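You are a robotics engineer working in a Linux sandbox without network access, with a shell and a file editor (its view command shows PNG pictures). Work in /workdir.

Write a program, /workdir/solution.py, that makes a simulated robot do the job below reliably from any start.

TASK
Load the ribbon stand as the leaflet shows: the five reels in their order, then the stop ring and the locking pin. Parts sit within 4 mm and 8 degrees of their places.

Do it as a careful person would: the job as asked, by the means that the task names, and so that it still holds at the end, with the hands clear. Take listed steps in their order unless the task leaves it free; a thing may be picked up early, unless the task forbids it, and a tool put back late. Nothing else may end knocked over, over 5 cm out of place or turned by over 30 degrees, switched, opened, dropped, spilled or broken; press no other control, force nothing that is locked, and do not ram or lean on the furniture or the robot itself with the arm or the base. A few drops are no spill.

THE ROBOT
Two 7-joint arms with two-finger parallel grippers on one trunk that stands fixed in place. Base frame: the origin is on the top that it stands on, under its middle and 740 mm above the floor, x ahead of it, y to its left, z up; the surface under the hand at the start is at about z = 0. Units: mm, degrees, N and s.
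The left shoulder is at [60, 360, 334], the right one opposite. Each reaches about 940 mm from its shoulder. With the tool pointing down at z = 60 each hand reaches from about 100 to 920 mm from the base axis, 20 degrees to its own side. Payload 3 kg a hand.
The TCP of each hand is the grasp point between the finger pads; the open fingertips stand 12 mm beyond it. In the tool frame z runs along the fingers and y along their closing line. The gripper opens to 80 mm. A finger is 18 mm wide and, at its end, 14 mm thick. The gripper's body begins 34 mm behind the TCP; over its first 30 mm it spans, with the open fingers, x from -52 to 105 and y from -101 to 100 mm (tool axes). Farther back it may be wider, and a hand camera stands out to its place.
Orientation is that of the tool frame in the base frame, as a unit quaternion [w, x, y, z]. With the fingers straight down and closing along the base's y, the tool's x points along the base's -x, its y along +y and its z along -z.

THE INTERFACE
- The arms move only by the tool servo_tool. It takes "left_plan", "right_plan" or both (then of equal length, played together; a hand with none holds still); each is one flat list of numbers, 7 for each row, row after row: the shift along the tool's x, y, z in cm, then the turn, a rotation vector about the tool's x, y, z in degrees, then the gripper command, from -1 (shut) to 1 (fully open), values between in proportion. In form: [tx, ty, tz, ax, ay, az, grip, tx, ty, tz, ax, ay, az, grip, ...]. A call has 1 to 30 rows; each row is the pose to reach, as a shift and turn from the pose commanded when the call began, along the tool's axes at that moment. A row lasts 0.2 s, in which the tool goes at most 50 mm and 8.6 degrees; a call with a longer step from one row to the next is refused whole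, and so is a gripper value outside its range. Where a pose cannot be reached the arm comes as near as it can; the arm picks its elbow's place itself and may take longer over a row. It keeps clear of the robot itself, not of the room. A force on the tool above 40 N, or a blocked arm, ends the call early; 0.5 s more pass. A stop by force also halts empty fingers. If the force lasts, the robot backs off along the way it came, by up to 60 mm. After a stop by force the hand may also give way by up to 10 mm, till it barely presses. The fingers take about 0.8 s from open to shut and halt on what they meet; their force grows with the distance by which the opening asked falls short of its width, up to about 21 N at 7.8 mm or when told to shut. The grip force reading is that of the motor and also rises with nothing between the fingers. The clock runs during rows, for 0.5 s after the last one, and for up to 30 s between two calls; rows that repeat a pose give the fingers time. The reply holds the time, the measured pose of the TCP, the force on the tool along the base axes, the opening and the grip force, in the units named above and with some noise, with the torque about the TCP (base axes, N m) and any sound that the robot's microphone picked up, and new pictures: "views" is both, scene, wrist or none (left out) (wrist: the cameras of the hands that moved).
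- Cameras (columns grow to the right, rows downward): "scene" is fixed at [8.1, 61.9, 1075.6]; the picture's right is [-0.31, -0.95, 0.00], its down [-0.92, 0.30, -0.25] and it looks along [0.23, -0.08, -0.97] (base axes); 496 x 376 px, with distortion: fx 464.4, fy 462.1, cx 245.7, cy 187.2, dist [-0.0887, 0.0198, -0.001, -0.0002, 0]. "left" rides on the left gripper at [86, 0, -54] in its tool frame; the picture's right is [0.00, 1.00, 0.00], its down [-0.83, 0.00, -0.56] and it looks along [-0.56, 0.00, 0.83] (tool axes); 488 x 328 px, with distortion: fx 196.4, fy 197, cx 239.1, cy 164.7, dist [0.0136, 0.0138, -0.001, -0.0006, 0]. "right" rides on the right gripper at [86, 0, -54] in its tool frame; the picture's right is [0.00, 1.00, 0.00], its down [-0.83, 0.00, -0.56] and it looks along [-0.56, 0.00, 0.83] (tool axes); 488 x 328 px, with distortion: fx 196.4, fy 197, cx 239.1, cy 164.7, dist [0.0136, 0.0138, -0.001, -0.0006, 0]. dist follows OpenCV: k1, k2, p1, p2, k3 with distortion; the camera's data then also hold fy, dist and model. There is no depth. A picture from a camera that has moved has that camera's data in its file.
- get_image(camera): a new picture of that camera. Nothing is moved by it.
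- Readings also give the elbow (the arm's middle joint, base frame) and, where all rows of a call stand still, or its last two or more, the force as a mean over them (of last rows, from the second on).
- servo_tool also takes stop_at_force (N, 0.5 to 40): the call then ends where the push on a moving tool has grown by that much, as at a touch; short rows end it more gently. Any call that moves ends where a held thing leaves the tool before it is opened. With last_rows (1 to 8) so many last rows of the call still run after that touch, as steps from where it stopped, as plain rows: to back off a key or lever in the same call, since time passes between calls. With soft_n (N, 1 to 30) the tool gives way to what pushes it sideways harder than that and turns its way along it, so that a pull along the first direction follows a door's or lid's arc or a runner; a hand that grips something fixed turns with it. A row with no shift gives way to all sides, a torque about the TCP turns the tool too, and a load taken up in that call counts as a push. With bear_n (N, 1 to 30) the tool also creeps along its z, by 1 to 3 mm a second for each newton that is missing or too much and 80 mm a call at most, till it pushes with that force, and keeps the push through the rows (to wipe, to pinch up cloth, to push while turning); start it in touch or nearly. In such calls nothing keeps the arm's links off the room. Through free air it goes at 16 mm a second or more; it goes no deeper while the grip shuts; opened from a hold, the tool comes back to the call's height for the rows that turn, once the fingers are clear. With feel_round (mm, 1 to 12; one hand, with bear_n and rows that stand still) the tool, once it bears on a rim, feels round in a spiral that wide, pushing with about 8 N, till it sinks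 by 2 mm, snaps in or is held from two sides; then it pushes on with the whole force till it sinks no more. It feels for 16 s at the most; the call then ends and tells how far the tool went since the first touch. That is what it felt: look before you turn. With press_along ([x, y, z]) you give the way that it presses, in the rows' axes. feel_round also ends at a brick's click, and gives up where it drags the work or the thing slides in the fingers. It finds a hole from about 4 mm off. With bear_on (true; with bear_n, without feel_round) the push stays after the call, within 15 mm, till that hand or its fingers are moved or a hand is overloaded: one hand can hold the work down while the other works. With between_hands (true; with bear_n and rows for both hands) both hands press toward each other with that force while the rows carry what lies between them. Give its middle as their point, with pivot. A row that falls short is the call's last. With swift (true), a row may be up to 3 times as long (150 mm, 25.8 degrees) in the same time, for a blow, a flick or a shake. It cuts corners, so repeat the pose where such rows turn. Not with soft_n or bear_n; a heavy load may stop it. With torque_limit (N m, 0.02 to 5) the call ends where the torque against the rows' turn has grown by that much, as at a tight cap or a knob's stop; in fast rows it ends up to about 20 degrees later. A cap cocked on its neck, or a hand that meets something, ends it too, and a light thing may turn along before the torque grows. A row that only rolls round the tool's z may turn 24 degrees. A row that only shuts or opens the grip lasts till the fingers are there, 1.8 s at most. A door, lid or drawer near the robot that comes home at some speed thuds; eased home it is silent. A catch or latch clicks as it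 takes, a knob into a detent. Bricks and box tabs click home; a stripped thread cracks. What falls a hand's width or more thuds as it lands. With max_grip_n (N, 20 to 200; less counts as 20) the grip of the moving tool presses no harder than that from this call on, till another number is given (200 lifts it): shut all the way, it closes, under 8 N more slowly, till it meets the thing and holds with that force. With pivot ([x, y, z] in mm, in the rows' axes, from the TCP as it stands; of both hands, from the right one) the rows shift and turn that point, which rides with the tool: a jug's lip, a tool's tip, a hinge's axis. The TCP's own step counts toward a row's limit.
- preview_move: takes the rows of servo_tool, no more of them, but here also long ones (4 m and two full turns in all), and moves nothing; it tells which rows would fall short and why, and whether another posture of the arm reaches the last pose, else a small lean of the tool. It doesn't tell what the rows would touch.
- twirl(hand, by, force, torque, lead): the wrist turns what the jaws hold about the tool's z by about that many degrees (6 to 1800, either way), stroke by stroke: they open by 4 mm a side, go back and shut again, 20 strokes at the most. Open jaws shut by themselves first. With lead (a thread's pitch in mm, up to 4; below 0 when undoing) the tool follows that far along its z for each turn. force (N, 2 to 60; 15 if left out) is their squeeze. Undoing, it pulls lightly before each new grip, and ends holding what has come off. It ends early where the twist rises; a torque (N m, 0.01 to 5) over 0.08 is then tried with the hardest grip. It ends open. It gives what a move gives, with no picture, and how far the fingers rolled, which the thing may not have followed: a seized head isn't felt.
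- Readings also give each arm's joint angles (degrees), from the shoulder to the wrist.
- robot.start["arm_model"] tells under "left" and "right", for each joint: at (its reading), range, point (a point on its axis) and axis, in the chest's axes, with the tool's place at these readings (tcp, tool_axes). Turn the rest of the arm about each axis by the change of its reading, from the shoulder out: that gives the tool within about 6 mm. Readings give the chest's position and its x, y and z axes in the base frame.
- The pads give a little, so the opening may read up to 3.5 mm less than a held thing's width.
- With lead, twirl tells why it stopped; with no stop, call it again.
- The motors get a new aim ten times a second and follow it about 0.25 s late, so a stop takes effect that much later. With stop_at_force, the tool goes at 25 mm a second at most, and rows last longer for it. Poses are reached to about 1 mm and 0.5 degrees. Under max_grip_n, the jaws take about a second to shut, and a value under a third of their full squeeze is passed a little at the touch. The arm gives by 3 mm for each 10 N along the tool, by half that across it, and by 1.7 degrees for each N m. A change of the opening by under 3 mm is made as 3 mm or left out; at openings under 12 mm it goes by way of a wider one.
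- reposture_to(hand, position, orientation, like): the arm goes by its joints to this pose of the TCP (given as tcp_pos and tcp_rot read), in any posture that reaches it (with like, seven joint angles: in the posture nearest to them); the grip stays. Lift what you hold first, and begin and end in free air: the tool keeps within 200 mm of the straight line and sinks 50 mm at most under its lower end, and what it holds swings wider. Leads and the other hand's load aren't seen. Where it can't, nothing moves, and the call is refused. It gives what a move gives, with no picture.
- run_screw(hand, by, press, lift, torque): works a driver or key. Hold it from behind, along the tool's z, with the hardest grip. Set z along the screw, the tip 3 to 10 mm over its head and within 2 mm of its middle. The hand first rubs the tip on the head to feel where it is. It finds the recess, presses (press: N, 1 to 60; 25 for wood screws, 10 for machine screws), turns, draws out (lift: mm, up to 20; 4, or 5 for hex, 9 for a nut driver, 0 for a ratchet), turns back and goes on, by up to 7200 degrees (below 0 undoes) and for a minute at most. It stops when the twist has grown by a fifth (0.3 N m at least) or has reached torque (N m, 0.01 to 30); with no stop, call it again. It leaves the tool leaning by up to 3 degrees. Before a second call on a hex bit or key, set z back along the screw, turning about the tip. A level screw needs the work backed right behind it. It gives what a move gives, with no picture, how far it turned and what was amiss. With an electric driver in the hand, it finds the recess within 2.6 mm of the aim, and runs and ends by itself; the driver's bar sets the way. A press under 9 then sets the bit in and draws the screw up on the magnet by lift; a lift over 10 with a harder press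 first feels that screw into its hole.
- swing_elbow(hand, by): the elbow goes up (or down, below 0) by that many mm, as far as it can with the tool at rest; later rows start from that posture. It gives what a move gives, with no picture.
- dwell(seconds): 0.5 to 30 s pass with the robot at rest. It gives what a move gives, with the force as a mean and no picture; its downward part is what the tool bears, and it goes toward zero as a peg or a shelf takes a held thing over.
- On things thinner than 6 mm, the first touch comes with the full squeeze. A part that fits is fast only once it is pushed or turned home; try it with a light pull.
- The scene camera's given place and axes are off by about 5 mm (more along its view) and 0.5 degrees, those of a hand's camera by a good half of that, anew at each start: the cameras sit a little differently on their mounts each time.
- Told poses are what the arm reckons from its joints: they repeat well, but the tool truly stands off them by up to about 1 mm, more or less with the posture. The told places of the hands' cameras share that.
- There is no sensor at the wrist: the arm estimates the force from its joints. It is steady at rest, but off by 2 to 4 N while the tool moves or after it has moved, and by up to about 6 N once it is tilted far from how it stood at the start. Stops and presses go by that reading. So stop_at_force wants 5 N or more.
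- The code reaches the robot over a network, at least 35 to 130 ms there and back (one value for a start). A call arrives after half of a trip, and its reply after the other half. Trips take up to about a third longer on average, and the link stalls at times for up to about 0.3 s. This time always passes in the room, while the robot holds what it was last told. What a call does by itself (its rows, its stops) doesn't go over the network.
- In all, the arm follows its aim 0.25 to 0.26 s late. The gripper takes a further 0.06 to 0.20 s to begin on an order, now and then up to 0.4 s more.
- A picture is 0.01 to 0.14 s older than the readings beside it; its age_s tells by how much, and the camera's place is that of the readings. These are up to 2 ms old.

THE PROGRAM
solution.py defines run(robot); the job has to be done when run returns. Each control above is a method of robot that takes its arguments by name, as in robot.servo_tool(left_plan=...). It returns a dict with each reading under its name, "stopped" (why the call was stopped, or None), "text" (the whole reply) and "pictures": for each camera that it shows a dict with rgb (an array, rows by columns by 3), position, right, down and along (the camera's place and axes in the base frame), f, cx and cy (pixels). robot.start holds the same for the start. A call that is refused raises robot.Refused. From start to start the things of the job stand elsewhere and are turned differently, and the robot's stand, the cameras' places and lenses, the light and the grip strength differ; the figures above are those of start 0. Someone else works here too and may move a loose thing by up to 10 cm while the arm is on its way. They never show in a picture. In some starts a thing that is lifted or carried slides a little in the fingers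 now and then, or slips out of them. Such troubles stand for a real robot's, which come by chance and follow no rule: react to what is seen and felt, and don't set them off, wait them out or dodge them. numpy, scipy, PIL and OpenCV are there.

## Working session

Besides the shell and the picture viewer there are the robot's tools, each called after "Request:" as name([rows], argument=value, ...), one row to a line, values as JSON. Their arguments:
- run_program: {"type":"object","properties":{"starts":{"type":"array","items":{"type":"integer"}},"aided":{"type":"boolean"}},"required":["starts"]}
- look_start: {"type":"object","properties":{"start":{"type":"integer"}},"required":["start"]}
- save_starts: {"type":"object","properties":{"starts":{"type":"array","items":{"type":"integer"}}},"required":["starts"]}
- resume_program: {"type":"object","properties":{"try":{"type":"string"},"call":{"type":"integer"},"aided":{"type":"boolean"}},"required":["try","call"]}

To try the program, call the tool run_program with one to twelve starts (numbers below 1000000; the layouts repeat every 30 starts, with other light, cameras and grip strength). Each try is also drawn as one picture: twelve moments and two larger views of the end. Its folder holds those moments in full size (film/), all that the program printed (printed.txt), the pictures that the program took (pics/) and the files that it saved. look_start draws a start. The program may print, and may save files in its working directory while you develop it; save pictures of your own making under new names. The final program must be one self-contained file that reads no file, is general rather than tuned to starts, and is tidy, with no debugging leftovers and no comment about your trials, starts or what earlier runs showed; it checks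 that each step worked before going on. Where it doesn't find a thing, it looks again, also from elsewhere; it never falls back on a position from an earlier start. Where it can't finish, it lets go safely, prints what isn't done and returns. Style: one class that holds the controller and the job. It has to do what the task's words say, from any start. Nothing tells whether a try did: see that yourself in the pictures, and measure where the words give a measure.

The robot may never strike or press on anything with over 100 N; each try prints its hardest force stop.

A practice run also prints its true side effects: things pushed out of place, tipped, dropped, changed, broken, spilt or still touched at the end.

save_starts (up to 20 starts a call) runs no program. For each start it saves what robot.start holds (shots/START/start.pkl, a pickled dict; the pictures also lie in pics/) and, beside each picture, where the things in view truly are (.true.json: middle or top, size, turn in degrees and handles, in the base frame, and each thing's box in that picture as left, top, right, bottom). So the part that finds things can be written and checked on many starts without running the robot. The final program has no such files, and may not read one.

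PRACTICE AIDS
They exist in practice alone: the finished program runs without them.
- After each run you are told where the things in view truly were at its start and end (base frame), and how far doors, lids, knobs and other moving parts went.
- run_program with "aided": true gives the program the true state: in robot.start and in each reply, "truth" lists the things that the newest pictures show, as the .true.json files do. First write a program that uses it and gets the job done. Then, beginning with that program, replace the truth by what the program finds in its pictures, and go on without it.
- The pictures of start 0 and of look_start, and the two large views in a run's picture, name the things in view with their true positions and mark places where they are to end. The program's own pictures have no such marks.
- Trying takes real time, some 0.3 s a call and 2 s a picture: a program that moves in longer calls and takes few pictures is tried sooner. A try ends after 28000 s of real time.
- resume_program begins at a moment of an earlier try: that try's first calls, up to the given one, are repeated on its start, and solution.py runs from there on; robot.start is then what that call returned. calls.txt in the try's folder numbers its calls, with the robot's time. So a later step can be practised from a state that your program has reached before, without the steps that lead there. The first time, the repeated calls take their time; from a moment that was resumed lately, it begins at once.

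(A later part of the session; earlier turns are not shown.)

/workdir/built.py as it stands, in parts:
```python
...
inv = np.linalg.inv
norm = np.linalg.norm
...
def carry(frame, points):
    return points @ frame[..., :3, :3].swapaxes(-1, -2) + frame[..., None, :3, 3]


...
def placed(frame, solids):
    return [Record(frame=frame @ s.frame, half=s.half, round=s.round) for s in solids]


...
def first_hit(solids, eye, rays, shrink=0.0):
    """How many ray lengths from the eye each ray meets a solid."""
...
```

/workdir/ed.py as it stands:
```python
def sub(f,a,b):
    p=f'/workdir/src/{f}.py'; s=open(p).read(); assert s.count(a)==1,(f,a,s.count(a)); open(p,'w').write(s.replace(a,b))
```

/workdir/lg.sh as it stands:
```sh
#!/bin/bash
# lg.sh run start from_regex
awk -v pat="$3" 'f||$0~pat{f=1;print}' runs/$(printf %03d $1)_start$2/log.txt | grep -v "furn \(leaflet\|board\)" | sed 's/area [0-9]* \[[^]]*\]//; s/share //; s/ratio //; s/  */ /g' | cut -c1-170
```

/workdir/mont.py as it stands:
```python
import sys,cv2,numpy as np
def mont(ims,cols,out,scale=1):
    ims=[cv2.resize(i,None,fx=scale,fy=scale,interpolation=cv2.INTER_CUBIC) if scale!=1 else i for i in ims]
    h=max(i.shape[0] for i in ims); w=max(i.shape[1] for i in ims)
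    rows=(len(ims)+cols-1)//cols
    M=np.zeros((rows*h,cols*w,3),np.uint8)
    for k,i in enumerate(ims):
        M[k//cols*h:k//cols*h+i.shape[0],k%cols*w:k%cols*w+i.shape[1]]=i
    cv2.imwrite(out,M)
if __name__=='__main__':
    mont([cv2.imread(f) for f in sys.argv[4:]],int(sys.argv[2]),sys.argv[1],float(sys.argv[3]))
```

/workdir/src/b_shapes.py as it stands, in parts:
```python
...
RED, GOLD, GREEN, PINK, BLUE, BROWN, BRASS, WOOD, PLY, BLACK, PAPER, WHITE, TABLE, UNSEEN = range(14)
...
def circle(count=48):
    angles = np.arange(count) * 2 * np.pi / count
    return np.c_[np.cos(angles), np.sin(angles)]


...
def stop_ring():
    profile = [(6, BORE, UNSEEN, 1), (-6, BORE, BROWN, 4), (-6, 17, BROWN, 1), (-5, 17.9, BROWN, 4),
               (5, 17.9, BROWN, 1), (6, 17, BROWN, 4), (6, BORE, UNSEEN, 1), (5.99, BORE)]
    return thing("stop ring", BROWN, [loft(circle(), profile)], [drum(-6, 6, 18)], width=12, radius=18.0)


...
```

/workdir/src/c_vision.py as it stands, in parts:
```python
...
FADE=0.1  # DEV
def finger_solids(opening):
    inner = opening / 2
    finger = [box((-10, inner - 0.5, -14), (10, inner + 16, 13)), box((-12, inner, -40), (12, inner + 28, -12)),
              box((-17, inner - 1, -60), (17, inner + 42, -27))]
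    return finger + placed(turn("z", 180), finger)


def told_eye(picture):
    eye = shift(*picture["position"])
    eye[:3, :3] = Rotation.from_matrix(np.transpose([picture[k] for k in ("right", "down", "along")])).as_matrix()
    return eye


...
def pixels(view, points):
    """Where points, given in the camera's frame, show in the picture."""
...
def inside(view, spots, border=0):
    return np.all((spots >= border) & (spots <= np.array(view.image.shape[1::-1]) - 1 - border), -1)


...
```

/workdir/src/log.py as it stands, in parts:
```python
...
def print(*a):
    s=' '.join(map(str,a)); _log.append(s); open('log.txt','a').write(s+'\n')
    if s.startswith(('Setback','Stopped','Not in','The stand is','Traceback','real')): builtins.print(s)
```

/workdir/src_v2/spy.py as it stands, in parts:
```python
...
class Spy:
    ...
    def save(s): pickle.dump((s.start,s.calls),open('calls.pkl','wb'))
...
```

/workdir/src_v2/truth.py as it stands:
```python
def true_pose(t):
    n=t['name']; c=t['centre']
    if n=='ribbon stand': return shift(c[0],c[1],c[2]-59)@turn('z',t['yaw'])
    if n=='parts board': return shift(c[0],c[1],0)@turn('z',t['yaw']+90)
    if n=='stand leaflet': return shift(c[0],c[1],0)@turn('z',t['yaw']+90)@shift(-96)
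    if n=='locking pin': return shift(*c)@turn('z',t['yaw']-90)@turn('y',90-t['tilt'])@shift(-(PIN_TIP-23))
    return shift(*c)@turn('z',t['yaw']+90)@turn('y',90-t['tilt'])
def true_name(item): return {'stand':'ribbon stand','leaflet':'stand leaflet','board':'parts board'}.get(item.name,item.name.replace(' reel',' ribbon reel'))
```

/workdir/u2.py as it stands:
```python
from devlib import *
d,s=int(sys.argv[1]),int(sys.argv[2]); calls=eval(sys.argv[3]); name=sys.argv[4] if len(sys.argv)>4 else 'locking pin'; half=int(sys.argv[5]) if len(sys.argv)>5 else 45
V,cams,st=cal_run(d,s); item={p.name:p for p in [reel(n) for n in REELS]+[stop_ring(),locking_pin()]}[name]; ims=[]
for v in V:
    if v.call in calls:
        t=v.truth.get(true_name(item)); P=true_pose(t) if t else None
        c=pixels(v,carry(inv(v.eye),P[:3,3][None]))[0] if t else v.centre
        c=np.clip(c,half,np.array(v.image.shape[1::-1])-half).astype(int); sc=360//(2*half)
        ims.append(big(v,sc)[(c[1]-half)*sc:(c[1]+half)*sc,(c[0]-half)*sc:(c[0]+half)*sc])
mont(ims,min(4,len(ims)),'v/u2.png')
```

```bash
cd /workdir && ./lg.sh 31 107 "pick stop" | grep -v "furn stand\|held" | head -85
```

```text
[197] t327 pick stop ring right cost 2.2 key [12 0] open 52 tool z [ 0.1 2.1 -9.8]
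 [203] loose stop ring n1 0.78 0.95 d[-1.3 2. -0.9 -0. 0. -0.1] ERR[-0.4 -1. -0.9] tilt 90.0/90
 [205] loose stop ring n2 0.82 0.96 d[ 0. 0.5 0.5 -0. 0. 0.5] ERR[ 0.1 -1. -0.4] tilt 90.0/90
 [207] loose stop ring n3 0.80 0.98 d[-0. 0.4 0.3 -0. -0.1 0.6] ERR[ 0.5 -1. -0.2] tilt 90.0/90
[212] t354 hang stop ring right cost 0.6
Setback: the stop ring slipped out of the fingers.
[214] t360 survey
 [226] loose* stop ring n4 0.56 0.37 ERR[-5.9 -2.6 12.1] tilt 90.0/0
 [226] loose* locking pin n4 0.82 0.68 ERR[-1.7 -1. 1.6] tilt 90.0/78
[226] t379 drag stop ring right cost 9.3 key [455.4 0. ] open 13 tool z [ 0. -0. -10.]
 [231] loose stop ring n1 0.28 0.76 REJECTED
 [231] loose stop ring n1 0.34 0.78 REJECTED
 [231] loose* stop ring n1 0.92 0.82 ERR[-0.4 -1.1 0. ] tilt 0.0/0
Setback: the stop ring has moved.
[231] t417 drag stop ring left cost 10.5 key [ 71.7 -15. ] open 13 tool z [-2.5 0.8 -9.7]
 [237] loose stop ring n1 0.96 0.65 d[-0. 0.4 -0.9 0. 0. 0. ] ERR[-1.1 -0.4 0. ] tilt 0.0/0
 [239] loose stop ring n2 0.90 0.86 d[ 0. -0.5 0.1 0. 0. 0. ] ERR[-0.7 -0.3 0. ] tilt 0.0/0
 [241] loose stop ring n3 0.89 0.88 d[-0.7 -0.1 0.2 -0. -0.1 -0. ] ERR[-0.9 -0.1 0.7] tilt 0.1/0
 [243] glide STOP left [-0.1 0. -8.8] force [ 2.1 -0.4 2.4]
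 [244] glide ok left [-0. 0.7 -1. ] force [-0.2 -1.8 3.8]
[246] t476 pick stop ring right cost 13.4 key [170 -20] open 52 tool z [ 2.2 -2.6 -9.4]
 [252] loose stop ring n1 1.00 0.69 d[ 0.7 7.5 -4.5 -16.1 0.1 0. ] ERR[-0.6 -1.5 0. ] tilt 0.0/0
Setback: there is no room for the fingers round the stop ring.
[252] t516 pick stop ring right cost 12.7 key [20 0] open 52 tool z [ 0. -0. -10.]
 [255] loose stop ring n1 0.92 0.80 d[-0. 0.4 0.1 0. -0. 0. ] ERR[-0.6 -1.1 0. ] tilt 0.0/0
 [257] loose stop ring n2 0.87 0.82 d[-0. -0.3 0.3 0. -0. 0. ] ERR[-0.2 -1.2 0. ] tilt 0.1/0
 [259] loose stop ring n3 0.90 0.71 d[-0. -0.2 -0. 0. -0.1 0.1] ERR[-0.1 -1.4 0. ] tilt 0.2/0
[264] t566 set_down
 [268] glide STOP left [ -0.6 0.3 -12.1] force [0.2 1.9 1.1]
[268] t581 release
[272] t586 pick stop ring right cost 13.0 key [ 45 180] open 52 tool z [ 2.1 -6.7 -7.1]
 [279] loose stop ring n1 0.90 0.68 d[ 0.1 -1.1 -0.4 0. 0.2 0. ] ERR[-0.7 -1.4 0. ] tilt 0.0/0
 [281] loose stop ring n2 0.91 0.62 d[-0. -0. -0.1 -0. 0. -0. ] ERR[-0.7 -1.4 0. ] tilt 0.0/0
 [283] loose stop ring n3 0.94 0.76 d[-0.9 -0.1 -0.3 -0. -0. -0.1] ERR[-0.9 -1.2 0.9] tilt 0.1/0
[288] t642 hang stop ring right cost 2.4
Setback: the stop ring slipped out of the fingers.
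[296] t653 survey
 [306] loose* stop ring n3 0.75 0.47 ERR[ 0.1 -1.8 -2.2] tilt 18.4/0
 [306] loose* locking pin n3 0.84 0.69 ERR[-1.4 0.7 1.6] tilt 90.0/78
[306] t667 pick stop ring right cost 10.8 key [210 -50] open 52 tool z [-6.1 4.7 -6.4]
 [311] loose stop ring n1 1.00 0.10 REJECTED
 [311] loose stop ring n1 1.00 0.10 REJECTED
 [311] loose* stop ring n1 1.00 0.10 REJECTED
Setback: the stop ring is not seen where it was.
[311] t704 survey
 [322] loose* stop ring n4 0.72 0.55 ERR[-2.4 -0.4 0.1] tilt 0.0/0
 [322] loose* locking pin n4 0.83 0.72 ERR[-3. -0.1 0.7] tilt 76.1/78
[322] t717 pick stop ring right cost 11.7 key [ 45 180] open 52 tool z [-0.7 -7. -7.1]
 [327] loose stop ring n1 0.86 0.25 d[ 1.6 1.3 -1. -0. 0. -0. ] ERR[-1.1 -1.4 -1.5] tilt 0.0/0
 [329] loose stop ring n2 0.92 0.37 d[-0.5 0.2 0.4 -0. 0. -0. ] ERR[-0.8 -1.1 -1. ] tilt 0.0/0
 [331] loose stop ring n3 0.95 0.77 d[-1.4 -0. -0.1 -0. -0.1 -0.1] ERR[-0.9 -1. 0.4] tilt 0.1/0
[336] t772 hang stop ring right cost 6.7
REFUSED reposture_to it found no way there; nothing moved
 [344] glide ok left [ 0.3 -0. -0.7] force [-0.8 2.2 -2.3]
 [345] glide STOP left [-0.3 -0.2 -8.2] force [-1. 0.9 0.2]
[345] t787 release
[349] t792 push_home stop ring
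 [355] rod stop ring n1 0.96 0.80 seat[-15.8 -0. 0.2 -0. -0.6 -0. ] ERR[0.5 0.5 2.1] tilt 90.0/90
 [358] glide STOP left [-2.4 -0.6 -0.5] force [2.8 0.7 1.3]
[360] t814 push_home stop ring
 [366] rod stop ring n1 0.97 0.74 seat[-0.5 0. 0.2 0. 0.1 -0.1] ERR[ 1.1 -0.8 1.3] tilt 90.1/90
[366] t826 pick locking pin right cost 7.6 key [160 0] open 31 tool z [ -0. 0. -10.]
 [369] loose locking pin n1 0.82 0.90 d[ 2.5 -1.6 -1.9 -0.1 -13.9 1. ] ERR[-0.3 -0.5 1.6] tilt 90.0/78
Setback: the locking pin has moved.
[369] t852 pick locking pin right cost 6.8 key [170 0] open 30 tool z [ -0. 0. -10.]
 [372] loose locking pin n1 0.93 0.92 d[-0.1 -0.1 0.6 -0.1 9. -1.3] ERR[-0.4 -1. 0. ] tilt 81.0/78
Setback: there is no room for the fingers round the locking pin.
[372] t884 pick locking pin right cost 8.6 key [170 0] open 30 tool z [ -0. 0. -10.]
 [375] loose locking pin n1 0.93 0.93 d[ 0.2 0.2 0.1 -0. 2.2 -0. ] ERR[-0.3 -0.8 -0.4] tilt 78.8/78
 [377] loose locking pin n2 0.91 0.93 d[-0.4 0.3 0.2 -0. 0.4 0.3] ERR[-0.8 -0.6 -0.3] tilt 78.3/78
 [379] loose locking pin n3 0.86 0.90 d[-0.9 0.1 0.6 -0. -1.6 0.3] ERR[-1.4 -0.7 0.8] tilt 80.0/80
Setback: there is no room for the fingers round the locking pin.
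[381] t928 pick locking pin right cost 9.3 key [160 0] open 37 tool z [ -0. 0. -10.]
 [384] loose locking pin n1 0.94 0.93 d[-0.1 0.7 -1.1 0. -1.3 -2. ] ERR[-0.8 -1.6 -0.9] tilt 81.3/84
 [386] loose locking pin n2 0.92 0.90 d[-0.7 0.4 0.9 0. -1.3 -0.1] ERR[-1.4 -1.4 0.4] tilt 82.6/84
 [388] loose locking pin n3 0.90 0.88 d[ 0.2 -0.1 -0.6 0. -1.5 0.4] ERR[-1.3 -1.4 0.1] tilt 84.1/84
[393] t975 set_down
 [397] glide STOP left [-0.1 -0.2 -9. ] force [-2.1 2.5 2.5]
[397] t992 release
[401] t998 pick locking pin right cost 9.2 key [35 0] open 36 tool z [-4.1 4.1 -8.2]
 [404] loose locking pin n1 0.97 0.85 d[ 1.6 0.1 -0.5 -0. 0.1 -1.7] ERR[-1.3 0.2 -0.4] tilt 90.0/90
 [406] loose locking pin n2 0.89 0.91 d[-0.5 0.1 -0. 0. 0. 0.3] ERR[-1.2 -0.3 -0.4] tilt 90.0/90
 [408] loose locking pin n3 0.86 0.94 d[-0. -0.2 0.2 -0. -0. -0.1] ERR[-1. -0.2 -0.2] tilt 90.0/90
[413] t1021 insert_pin right cost 2.0
 [422] glide STOP left [-0. -0.4 -3.2] force [-1.4 1.4 -0.5]
```

```bash
cd /workdir && ./lg.sh 31 103 "pick blue" | grep -v "furn stand\|held" | head -75; python3 u2.py 31 107 "[231,311,327,329]" "stop ring" 30; cp v/u2.png v/u2a.png
```

```text
[162] t279 pick blue reel left cost 4.1 key [90 20] open 45 tool z [-3.4 0. -9.4]
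 [169] loose blue reel n1 0.87 0.82 d[ 1.2 -2.3 -1.5 0. -2.8 -0.6] ERR[-1.1 -0.1 0.1] tilt 90.0/90
 [171] loose blue reel n2 0.82 0.82 d[ 0. 0.4 0.2 0. 0. -0.2] ERR[-0.7 -0.2 0.4] tilt 89.9/90
 [173] loose blue reel n3 0.84 0.78 d[ 0.2 0.4 0.1 -0. -0.2 0.2] ERR[-0.4 -0.4 0.5] tilt 90.1/90
[178] t336 set_down
 [183] glide STOP left [ -0.2 -0.8 -12.3] force [-1.3 1.2 0. ]
[183] t351 release
[187] t356 pick blue reel left cost 0.8 key [0 0] open 72 tool z [ -0. 0.1 -10. ]
 [190] loose blue reel n1 0.90 0.67 d[ 0.6 3.8 1.6 0. -0. -1.1] ERR[0. 0.2 1.6] tilt 89.7/90
 [192] loose blue reel n2 0.90 0.60 d[ 0.8 0.2 -1.7 -0. 0.2 0. ] ERR[ 0.3 -0.6 -0.2] tilt 89.6/90
 [194] loose blue reel n3 0.89 0.51 d[-0.3 0. -0. 0. -0.1 -0.1] ERR[ 0.3 -0.3 -0.2] tilt 89.6/90
[199] t376 hang blue reel left cost 0.3
Setback: the blue reel slipped out of the fingers.
[204] t384 survey
 [216] loose* blue reel n4 0.79 0.37 ERR[ 1.4 -1.4 0.1] tilt 0.0/180
 [216] loose* stop ring n4 0.80 0.28 ERR[ 0.3 1. -11.3] tilt 90.0/90
 [216] loose* locking pin n4 0.83 0.72 ERR[ 0.1 -1.1 -0. ] tilt 90.0/90
[216] t402 drag blue reel right cost 10.4 key [-83.8 -15. ] open 13 tool z [-2.6 -0.3 -9.7]
 [219] loose blue reel n1 0.91 0.47 d[-1.5 -1.8 -0.6 0. 0. 0. ] ERR[ 0. -0.1 1.6] tilt 0.0/180
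 [221] loose blue reel n2 0.91 0.46 d[0.4 0.2 0.1 0. 0.2 0. ] ERR[0.1 0.1 1.1] tilt 0.1/180
 [223] loose blue reel n3 0.85 0.47 d[ 0.4 -0. 0.1 0. 0.4 0.1] ERR[-0. 0.1 0.7] tilt 0.3/180
 [225] glide STOP left [ 0. -0.1 -8.4] force [-4.1 0.2 1. ]
 [226] glide ok left [-0.1 -0.8 -1.1] force [-2.7 1.6 3. ]
[228] t454 drag blue reel right cost 8.2 key [258.9 0. ] open 13 tool z [ 0. 0. -10.]
 [231] loose blue reel n1 0.34 -0.12 REJECTED
 [231] loose blue reel n1 0.28 -0.17 REJECTED
 [231] loose* blue reel n1 0.94 0.40 ERR[-0.7 -0.7 0.8] tilt 0.0/180
Setback: the blue reel has moved.
[231] t486 drag blue reel left cost 9.3 key [-93.3 0. ] open 13 tool z [ 0. 0. -10.]
 [237] loose blue reel n1 0.98 0.41 d[-0.2 0.6 0.2 0. -0. 0. ] ERR[-0.4 -1.3 1. ] tilt 0.1/180
 [239] loose blue reel n2 0.97 0.46 d[ 0.4 0.1 -0.2 0. 0. 0.3] ERR[-0.3 -1.1 0.5] tilt 0.3/180
 [241] loose blue reel n3 0.94 0.48 d[ 0.2 0.2 0.1 0. -0.3 0. ] ERR[-0.1 -1. 0.4] tilt 0.6/180
 [243] glide STOP left [-0.1 -0.1 -8.9] force [ 0.2 -0.2 -2.2]
 [244] glide ok left [ 0.5 -0.8 -0.6] force [-0.8 3.8 2.2]
Setback: no grip can bring the blue reel to the stand.
[246] t547 survey
 [259] loose* blue reel n4 0.62 0.38 ERR[ 1.7 -0.7 0.1] tilt 0.1/180
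 [259] loose* stop ring n4 0.88 0.21 REJECTED
 [259] loose* locking pin n4 0.90 0.67 ERR[ 0.9 -0.8 -0.4] tilt 90.0/90
[259] t594 pick blue reel left cost 25.1 key [150 -50] open 72 tool z [ 7. 3.2 -6.4]
 [264] loose blue reel n1 1.00 0.51 d[-1.4 -2.6 0.8 0. 0.1 0. ] ERR[-1. 0.1 1.6] tilt 0.0/180
 [266] loose blue reel n2 0.98 0.51 d[ 0.2 -0.4 0.2 -0. -0. -0. ] ERR[-0.7 -0.2 1.4] tilt 0.0/180
 [268] loose blue reel n3 0.97 0.53 d[ 0.3 0.2 0.2 -0. 0.1 -0. ] ERR[-0.4 -0.3 1. ] tilt 0.1/180
[273] t650 set_down
 [277] glide STOP left [ 0.3 0.2 -12.8] force [-2.7 1.9 2.5]
[277] t669 release
[281] t674 pick blue reel right cost 9.1 key [130 -50] open 72 tool z [-2. 7.4 -6.4]
 [287] loose blue reel n1 0.92 0.50 d[-2. -0.4 -0.7 -0. 0.3 -0.1] ERR[-1.1 -0.2 3.1] tilt 0.1/180
 [289] loose blue reel n2 0.91 0.50 d[ 0.9 0.5 0.1 0. -0. 0.1] ERR[-0.7 -0.2 2.1] tilt 0.1/180
 [291] loose blue reel n3 0.81 0.51 d[ 0.4 0.5 0.1 -0. -0. -0. ] ERR[-0.2 0.1 1.7] tilt 0.1/180
[296] t729 set_down
REFUSED reposture_to it found no way there; nothing moved
 [301] glide STOP left [-0.4 -0.4 -3.5] force [-0.4 -1.9 0.7]
[301] t746 release
[305] t750 pick blue reel left cost 2.4 key [0 0] open 72 tool z [ 0. -0.1 -10. ]
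 [312] loose blue reel n1 0.90 0.66 d[-0.6 5.2 -1.1 -0. -0.5 2.6] ERR[1.1 0.7 0.6] tilt 90.1/90
 [314] loose blue reel n2 0.88 0.60 d[-0.6 0.3 0.3 0. 0.3 0.5] ERR[0.8 0.1 0.9] tilt 89.8/90
 [316] loose blue reel n3 0.87 0.50 d[-0.1 -0.1 -0.1 0. 0.1 -0. ] ERR[0.9 0. 0.8] tilt 89.7/90
[321] t777 hang blue reel left cost 1.4
 [327] glide ok left [-0.6 0.3 -0.8] force [0.9 2. 2.2]
 [328] glide STOP left [ 0.3 0. -9. ] force [-0.4 1.2 0.8]
[328] t790 release
[332] t794 push_home blue reel
 [338] rod blue reel n1 0.93 0.56 seat[-28.4 0.1 0.3 0. -0.3 0.1] ERR[ 1.2 -0.6 3.3] tilt 90.4/90
 [341] glide ok left [-0.6 -0.3 -0.2] force [ 0.5 -0.2 0.5]
[343] t815 push_home blue reel
 [349] rod blue reel n1 0.97 0.83 seat[-0.2 -0.1 -0.1 0. 0.1 0. ] ERR[ 0.3 -0.7 1.4] tilt 90.0/90
Setback: the stop ring was not found.
[349] t825 survey
 [361] loose* stop ring n4 1.00 0.16 REJECTED
 [361] rod stop ring n4 0.00 0.00 REJECTED
 [361] loose* locking pin n4 0.94 0.70 ERR[ 0.6 -1.1 0.9] tilt 94.4/90
Setback: the stop ring was not found.
[361] t838 survey
 [370] loose* stop ring n4 1.00 0.41 ERR[ 7.7 0.7 -22. ] tilt 7.7/90
```

View /workdir/v/u2a.png

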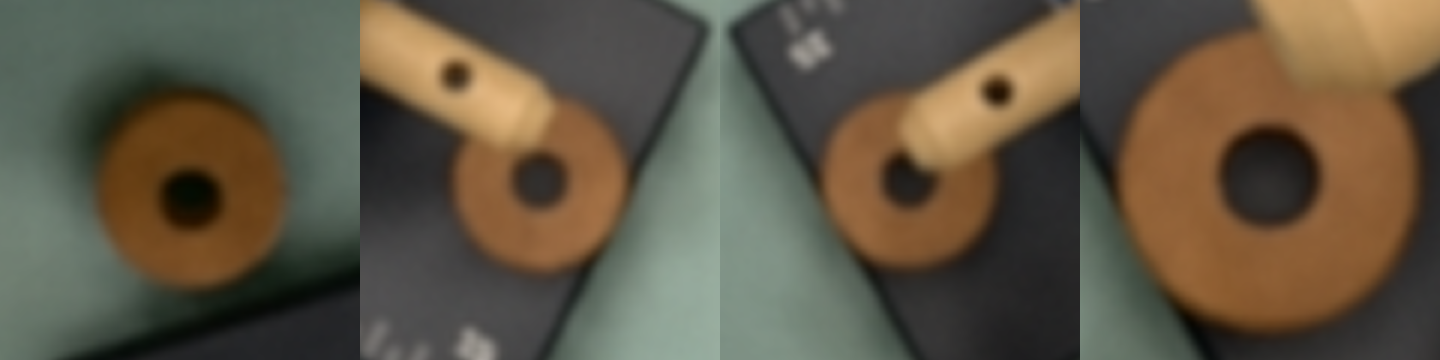

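```bash
cd /workdir && ./lg.sh 31 103 "^.361. t838" | grep -v "furn stand\|held" | head -12; cat s5.py | head -40; cat > u8.py <<'E'
# colours of the ring's faces (and wood, ply around) in the views of all runs
from devlib import *
ring=stop_ring(); out=[]
for path in sorted(glob.glob('/workdir/runs/*')):
    n=int(path.split('/')[-1][:3])
    if n<23 or n in (24,28,29,30) or not os.path.exists(path+'/states.pkl'): continue
    st,C=pickle.load(open(path+'/calls.pkl','rb')); S=pickle.load(open(path+'/states.pkl','rb')); cams=S[max(S)]['cameras']; last=None
    for i,(nme,kw,r) in enumerate(C):
        if isinstance(r,str): continue
        if nme!='get_image': last=r; continue
        t=[x for x in r['truth'] if x['name']=='stop ring']; h=kw['camera']
        if not t or t[0]['centre'][2]>60: continue
        pic=r['pictures'][h]; cam=cams[h]; eye=told_eye(pic)@inv(cam.told)@cam.place
        v=Record(eye=eye,dist=pic['dist'],focal=np.array([pic['f'],pic['fy']]),centre=np.array([pic['cx'],pic['cy']]),image=pic['rgb'])
        P=true_pose(t[0]); loc=ring.centres; rad=np.hypot(loc[:,1],loc[:,2]); keep=(ring.colours==BROWN)&(((rad>10)&(rad<14.5))|((rad>17)&(abs(loc[:,0])<3)))
        pts=carry(P,loc[keep]); nn=ring.areas[keep]@P[:3,:3].T; ray=pts-eye[:3,3]; f=-np.sum(nn*ray,1)/norm(nn,axis=1)/norm(ray,axis=1)
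        q=carry(inv(eye),pts); uv=pixels(v,q); ok=(f>0.6)&inside(v,uv,3)&(q[:,2]>30)
        ok&=first_hit(placed(told_eye(pic)@inv(cam.told),finger_solids(last[h+'_gripper_width'])),eye[:3,3],ray)>1
        if ok.sum()<15: continue
        c,rr=np.round(uv[ok]).astype(int).T; rgb=np.median(pic['rgb'][rr,c],0).astype(np.float32)*cam.gains
        H,s,b=cv2.cvtColor(rgb[None,None],cv2.COLOR_RGB2HSV)[0,0]; out.append((n,int(path.split('start')[1]),i+1,H,s*b/(b+10),b,q[:,2].mean(),*rgb))
np.save('v/ring.npy',out)
E
python3 u8.py; python3 - <<'E'
import numpy as np,cv2
A=np.load('/workdir/v/ring.npy'); print(len(A))
im=np.full((600,900,3),255,np.uint8)
def xy(h,s): return int((h-10)*22),int(600-s*600)
for h in range(10,51,5): cv2.line(im,xy(h,0),xy(h,1),(220,220,220)); cv2.putText(im,str(h),xy(h,0.01),0,.5,0)
for s in np.arange(0,1,.1): cv2.line(im,xy(10,s),xy(51,s),(220,220,220)); cv2.putText(im,'%.1f'%s,xy(10,s),0,.5,0)
cv2.rectangle(im,xy(25,.55),xy(38,1),(0,0,255)); cv2.rectangle(im,xy(29,.38),xy(41,.68),(255,0,0)); cv2.rectangle(im,xy(26,.19),xy(46,.4),(0,160,0))
for a in A: cv2.circle(im,xy(a[3],a[4]),4 if a[6]<250 else 2,tuple(int(x) for x in a[9:6:-1]),-1)
cv2.imwrite('/workdir/v/u2.png',im)
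E
```

```text
[361] t838 survey
 [370] loose* stop ring n4 1.00 0.41 ERR[ 7.7 0.7 -22. ] tilt 7.7/90
 [370] loose* locking pin n4 0.87 0.73 ERR[ 0.7 -0.5 -0.4] tilt 90.0/90
Setback: no grip can bring the stop ring to the stand.
[370] t857 survey
 [380] loose* stop ring n4 0.84 0.24 ERR[ 1.2 -0.5 -0.4] tilt 90.0/90
 [380] loose* locking pin n4 0.88 0.66 ERR[ 1. -0.9 -0.4] tilt 90.0/90
[380] t900 pick stop ring left cost 3.1 key [12 0] open 52 tool z [-2.1 0. -9.8]
 [385] loose stop ring n1 0.82 0.84 d[-0.6 -1. 0.1 -0. 0. 0.4] ERR[ 0.6 -1.6 -0.3] tilt 90.0/90
 [387] loose stop ring n2 0.84 0.94 d[-0.1 0.6 0. -0. 0. 0.4] ERR[ 0.6 -1. -0.3] tilt 90.0/90
 [389] loose stop ring n3 0.83 0.95 d[-0.3 -0. 0.4 0. 0. -0.4] ERR[ 0.3 -1. 0.2] tilt 90.0/90
[394] t926 hang stop ring left cost 2.1
# replay the search for loose parts in every recorded survey, with other shades
from devlib import *
np.set_printoptions(suppress=True,linewidth=190,precision=1)
exec(sys.argv[2]); names=sys.argv[3].split(',')
res=[]
for path in sorted(glob.glob('runs/02[1-6]_*'))[int(sys.argv[1])::2]:
    if not os.path.exists(path+'/states.pkl'): continue
    st,C=pickle.load(open(path+'/calls.pkl','rb')); S=pickle.load(open(path+'/states.pkl','rb')); seen=set()
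    for call,d in S.items():
        if not d['overview'] or id(d['overview']) in seen or d['load']: continue
        seen.add(id(d['overview']))
        if '026_start82' in path and 140<call<330: continue
        L=Loader(Record(start=st)); vars(L).update(d)
        for v in L.overview: v.image=v.image.astype(np.float32); v.maps=likeness(v.image)
        T={}
        for n,k,r in C[max(0,call-14):call]:
            if n=='get_image': T.update({t['name']:t for t in r.get('truth') or []})
        first=len(seen)==1
        for p in L.parts:
            if p.home or p.on_rod or p.name.split()[0] not in names or true_name(p) not in T: continue
            if first:
                for q in L.parts[[id(x) for x in L.parts].index(id(p)):]: q.keep,q.pose=q.pose,None
            P=L.locate(p,L.overview,LOOSE); t=T[true_name(p)]
            if first:
                for q in L.parts: q.pose=getattr(q,'keep',q.pose); vars(q).pop('keep',None)
            err=np.inf if P is None else norm(P[:3,3]-true_pose(t)[:3,3]); res.append((p.name,L.last[0],L.last[1],err))
            if err>8 or L.last[1]<0.22: print(path,call,p.name,'err %.0f share %.2f ratio %.2f area %d'%(err,*L.last[:3]),t['centre'],t['tilt'])
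for n in sorted({r[0] for r in res}):
    R=np.array([r[1:] for r in res if r[0]==n]); print(n,len(R),'share',np.percentile(R[:,0],[0,10,50]).round(2).tolist(),'ratio',np.percentile(R[:,1],[0,10,50]).round(2).tolist(),'err',np.percentile(R[:,2],[50,90]))
1406
```

View /workdir/v/u2.png

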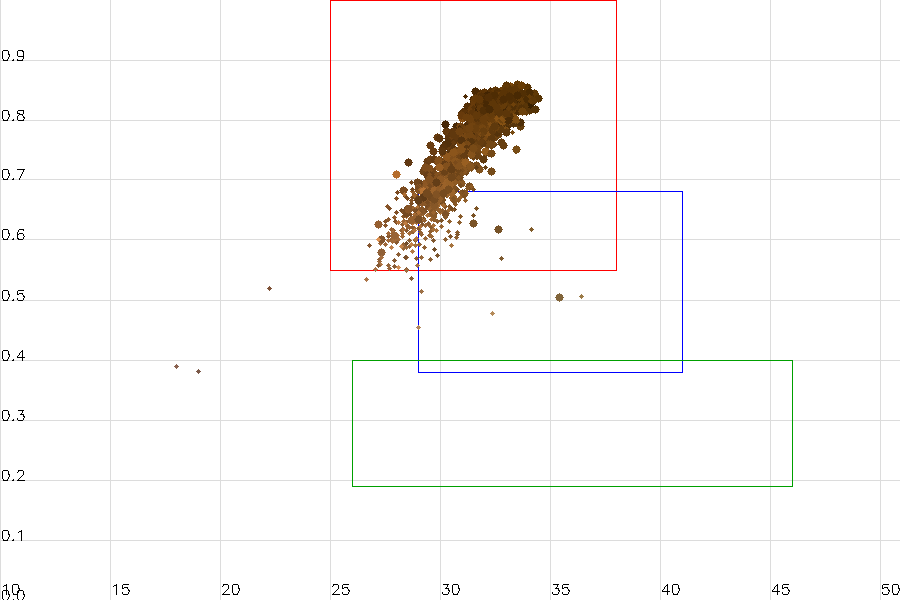

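```bash
cd /workdir && sed -i "s#glob.glob('runs/02\[1-6\]_\*'))#glob.glob('runs/02[5-7]_*')+glob.glob('runs/031_*'))#" s5.py && export OMP_NUM_THREADS=1 OPENBLAS_NUM_THREADS=1 && for opt in "pass" "SHADES[BROWN]=(30,6,0.47,2,30,300)"; do echo "== $opt"; (python3 s5.py 0 "$opt" stop > f1.txt 2>&1 & python3 s5.py 1 "$opt" stop > f2.txt 2>&1; wait); cat f1.txt f2.txt; done
```

```text
== pass
runs/025_start60 190 stop ring err 9 share 0.64 ratio 0.59 area 273 [250.0, 110.0, 30.0] 90
runs/025_start62 139 stop ring err 14 share 0.60 ratio 0.71 area 264 [218.0, 121.0, 30.0] 90
runs/025_start62 196 stop ring err 13 share 0.60 ratio 0.74 area 258 [218.0, 121.0, 30.0] 90
runs/026_start85 84 stop ring err 13 share 0.61 ratio 0.71 area 250 [245.0, 139.0, 30.0] 90
runs/031_start103 13 stop ring err 3 share 0.90 ratio 0.21 area 440 [314.0, 91.0, 30.0] 90
runs/031_start103 216 stop ring err 11 share 0.79 ratio 0.28 area 391 [314.0, 91.0, 30.0] 90
runs/031_start103 361 stop ring err 3 share 0.97 ratio 0.19 area 429 [314.0, 91.0, 30.0] 90
runs/031_start103 370 stop ring err 9 share 0.79 ratio 0.26 area 398 [314.0, 91.0, 30.0] 90
runs/031_start107 226 stop ring err 13 share 0.48 ratio 0.35 area 339 [460.0, 67.0, 6.0] 0
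stop ring 51 share [0.48, 0.6, 0.79] ratio [0.19, 0.28, 0.63] err [2.7 8.9]
runs/025_start61 54 stop ring err 13 share 0.64 ratio 0.67 area 326 [231.0, 93.0, 30.0] 90
stop ring 33 share [0.56, 0.64, 0.8] ratio [0.27, 0.57, 0.67] err [2.4 4.4]
== SHADES[BROWN]=(30,6,0.47,2,30,300)
stop ring 51 share [0.46, 0.65, 0.8] ratio [0.64, 0.67, 0.84] err [2.5 4.5]
stop ring 33 share [0.6, 0.67, 0.81] ratio [0.64, 0.77, 0.87] err [2.5 4.2]
```

```bash
cd /workdir && python3 - <<'E'
from ed import sub
sub('b_shapes','BROWN: (31.5, 6.5, 0.55, 2, 30, 300)','BROWN: (30, 6, 0.47, 2, 30, 300)')
sub('c_vision','FADE=0.1  # DEV\n','')
sub('c_vision','(FADE + fading)','(0.1 + fading)')
E
export OMP_NUM_THREADS=1 OPENBLAS_NUM_THREADS=1; (python3 s5.py 0 pass red,gold,green,pink,blue,locking > f1.txt 2>&1 & python3 s5.py 1 pass red,gold,green,pink,blue,locking > f2.txt 2>&1; wait); cat f1.txt f2.txt
```

```text
runs/025_start60 14 locking pin err 27 share 0.83 ratio 0.71 area 269 [447.0, 275.0, 10.0] 90
runs/025_start60 190 locking pin err inf share 0.24 ratio 0.58 area 32 [447.0, 275.0, 10.0] 90
runs/025_start60 251 locking pin err 26 share 0.79 ratio 0.69 area 191 [447.0, 275.0, 10.0] 90
runs/025_start62 111 pink reel err 10 share 0.56 ratio 0.32 area 701 [402.0, 191.0, 39.0] 90
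runs/025_start62 139 locking pin err 10 share 0.81 ratio 0.70 area 159 [258.0, 207.0, 28.0] 0
runs/025_start62 168 pink reel err 10 share 0.60 ratio 0.41 area 677 [402.0, 191.0, 39.0] 90
runs/025_start62 196 pink reel err 9 share 0.63 ratio 0.42 area 669 [402.0, 191.0, 39.0] 90
runs/025_start62 196 locking pin err 9 share 0.84 ratio 0.76 area 159 [258.0, 207.0, 28.0] 0
runs/025_start64 14 locking pin err 23 share 0.65 ratio 0.69 area 268 [466.0, 238.0, 10.0] 90
runs/025_start66 14 locking pin err 29 share 0.88 ratio 0.82 area 423 [370.0, 38.0, 10.0] 90
runs/025_start70 13 locking pin err 20 share 0.87 ratio 0.75 area 322 [310.0, 370.0, 10.0] 90
runs/026_start62 92 locking pin err 8 share 0.81 ratio 0.72 area 157 [258.0, 207.0, 28.0] 0
runs/026_start74 13 locking pin err 26 share 0.88 ratio 0.81 area 311 [261.0, 406.0, 10.0] 90
runs/026_start76 14 locking pin err 30 share 0.89 ratio 0.82 area 251 [506.0, 331.0, 10.0] 90
runs/026_start79 13 locking pin err 26 share 0.79 ratio 0.64 area 186 [481.0, 103.0, 10.0] 90
runs/026_start82 14 locking pin err 12 share 0.88 ratio 0.75 area 402 [284.0, 30.0, 16.0] 112
runs/026_start82 342 locking pin err 11 share 0.87 ratio 0.69 area 410 [284.0, 30.0, 16.0] 113
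runs/027_start77 14 locking pin err 26 share 0.88 ratio 0.80 area 295 [480.0, 147.0, 8.0] 78
runs/027_start82 14 locking pin err 12 share 0.87 ratio 0.74 area 402 [284.0, 30.0, 16.0] 112
runs/027_start90 14 locking pin err 27 share 0.85 ratio 0.69 area 283 [447.0, 275.0, 10.0] 90
runs/031_start103 13 locking pin err 28 share 0.86 ratio 0.72 area 295 [423.0, 202.0, 10.0] 90
runs/031_start103 216 locking pin err 27 share 0.84 ratio 0.73 area 293 [423.0, 202.0, 10.0] 90
runs/031_start103 259 locking pin err 28 share 0.87 ratio 0.68 area 190 [423.0, 202.0, 10.0] 90
runs/031_start103 361 locking pin err 28 share 0.89 ratio 0.71 area 294 [423.0, 202.0, 10.0] 90
runs/031_start103 370 locking pin err 28 share 0.86 ratio 0.73 area 292 [423.0, 202.0, 10.0] 90
runs/031_start103 380 locking pin err 28 share 0.87 ratio 0.66 area 190 [423.0, 202.0, 10.0] 90
runs/031_start107 14 locking pin err 29 share 0.77 ratio 0.76 area 265 [480.0, 147.0, 8.0] 78
runs/031_start107 226 locking pin err 28 share 0.77 ratio 0.68 area 288 [480.0, 147.0, 8.0] 78
runs/031_start107 306 locking pin err 28 share 0.86 ratio 0.70 area 282 [480.0, 147.0, 8.0] 78
runs/031_start107 322 locking pin err 29 share 0.82 ratio 0.73 area 259 [480.0, 147.0, 8.0] 78
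runs/031_start111 14 locking pin err 24 share 0.80 ratio 0.59 area 278 [489.0, 250.0, 10.0] 90
runs/031_start120 13 locking pin err 28 share 0.77 ratio 0.72 area 277 [447.0, 275.0, 10.0] 90
runs/031_start94 13 locking pin err 25 share 0.71 ratio 0.71 area 266 [466.0, 238.0, 10.0] 90
runs/031_start97 13 locking pin err 27 share 0.79 ratio 0.82 area 292 [277.0, 227.0, 10.0] 90
blue reel 44 share [0.52, 0.57, 0.71] ratio [0.37, 0.42, 0.48] err [2.6 4. ]
gold reel 41 share [0.62, 0.68, 0.77] ratio [0.23, 0.33, 0.44] err [2.1 3.3]
green reel 41 share [0.59, 0.68, 0.72] ratio [0.35, 0.37, 0.42] err [2.4 3.4]
locking pin 52 share [0.24, 0.71, 0.86] ratio [0.58, 0.66, 0.72] err [11.8 28.5]
pink reel 42 share [0.56, 0.64, 0.75] ratio [0.32, 0.33, 0.42] err [2.5 6.4]
red reel 25 share [0.59, 0.64, 0.72] ratio [0.4, 0.45, 0.5] err [2.9 5.1]
runs/025_start63 13 locking pin err 29 share 0.81 ratio 0.77 area 326 [285.0, 278.0, 10.0] 90
runs/025_start65 13 locking pin err 27 share 0.93 ratio 0.70 area 362 [425.0, -33.0, 10.0] 90
runs/025_start67 13 locking pin err 26 share 0.75 ratio 0.81 area 281 [277.0, 227.0, 10.0] 90
runs/025_start69 13 locking pin err 20 share 0.82 ratio 0.76 area 302 [349.0, 260.0, 10.0] 90
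runs/026_start78 14 locking pin err 19 share 0.77 ratio 0.74 area 320 [271.0, 330.0, 10.0] 90
runs/026_start81 14 locking pin err 26 share 0.73 ratio 0.70 area 242 [489.0, 250.0, 10.0] 90
runs/026_start84 13 locking pin err 27 share 0.79 ratio 0.71 area 327 [316.0, 397.0, 10.0] 90
runs/027_start73 14 locking pin err 26 share 0.72 ratio 0.67 area 301 [423.0, 202.0, 10.0] 90
runs/027_start80 14 red reel err 8 share 0.77 ratio 0.51 area 1589 [425.0, -349.0, 39.0] 90
runs/027_start83 104 green reel err 10 share 0.66 ratio 0.46 area 1039 [345.0, -296.0, 39.0] 90
runs/027_start83 104 locking pin err 9 share 1.00 ratio 0.74 area 154 [268.0, 212.0, 28.0] 0
runs/027_start89 94 locking pin err 10 share 0.91 ratio 0.75 area 151 [266.0, 188.0, 28.0] 0
runs/031_start104 13 locking pin err 28 share 0.88 ratio 0.72 area 320 [261.0, 406.0, 10.0] 90
runs/031_start109 13 locking pin err 26 share 0.70 ratio 0.78 area 273 [481.0, 103.0, 10.0] 90
runs/031_start112 14 locking pin err 11 share 0.79 ratio 0.61 area 389 [284.0, 30.0, 16.0] 112
runs/031_start112 273 locking pin err 10 share 0.88 ratio 0.54 area 259 [284.0, 30.0, 16.0] 112
runs/031_start93 13 locking pin err 30 share 0.87 ratio 0.82 area 322 [285.0, 278.0, 10.0] 90
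runs/031_start96 13 locking pin err 27 share 0.82 ratio 0.74 area 424 [370.0, 38.0, 10.0] 90
runs/031_start96 274 locking pin err 25 share 0.92 ratio 0.73 area 183 [439.0, -28.0, 10.0] 90
blue reel 33 share [0.55, 0.61, 0.74] ratio [0.35, 0.4, 0.49] err [2.9 4.8]
gold reel 33 share [0.59, 0.65, 0.75] ratio [0.28, 0.39, 0.47] err [2.2 3.5]
green reel 33 share [0.57, 0.62, 0.72] ratio [0.32, 0.35, 0.41] err [2.7 3.9]
locking pin 36 share [0.7, 0.73, 0.82] ratio [0.54, 0.62, 0.71] err [ 4.2 27. ]
pink reel 33 share [0.58, 0.64, 0.75] ratio [0.26, 0.35, 0.41] err [2.4 4.9]
red reel 32 share [0.51, 0.64, 0.73] ratio [0.31, 0.34, 0.51] err [2.7 5.7]
```

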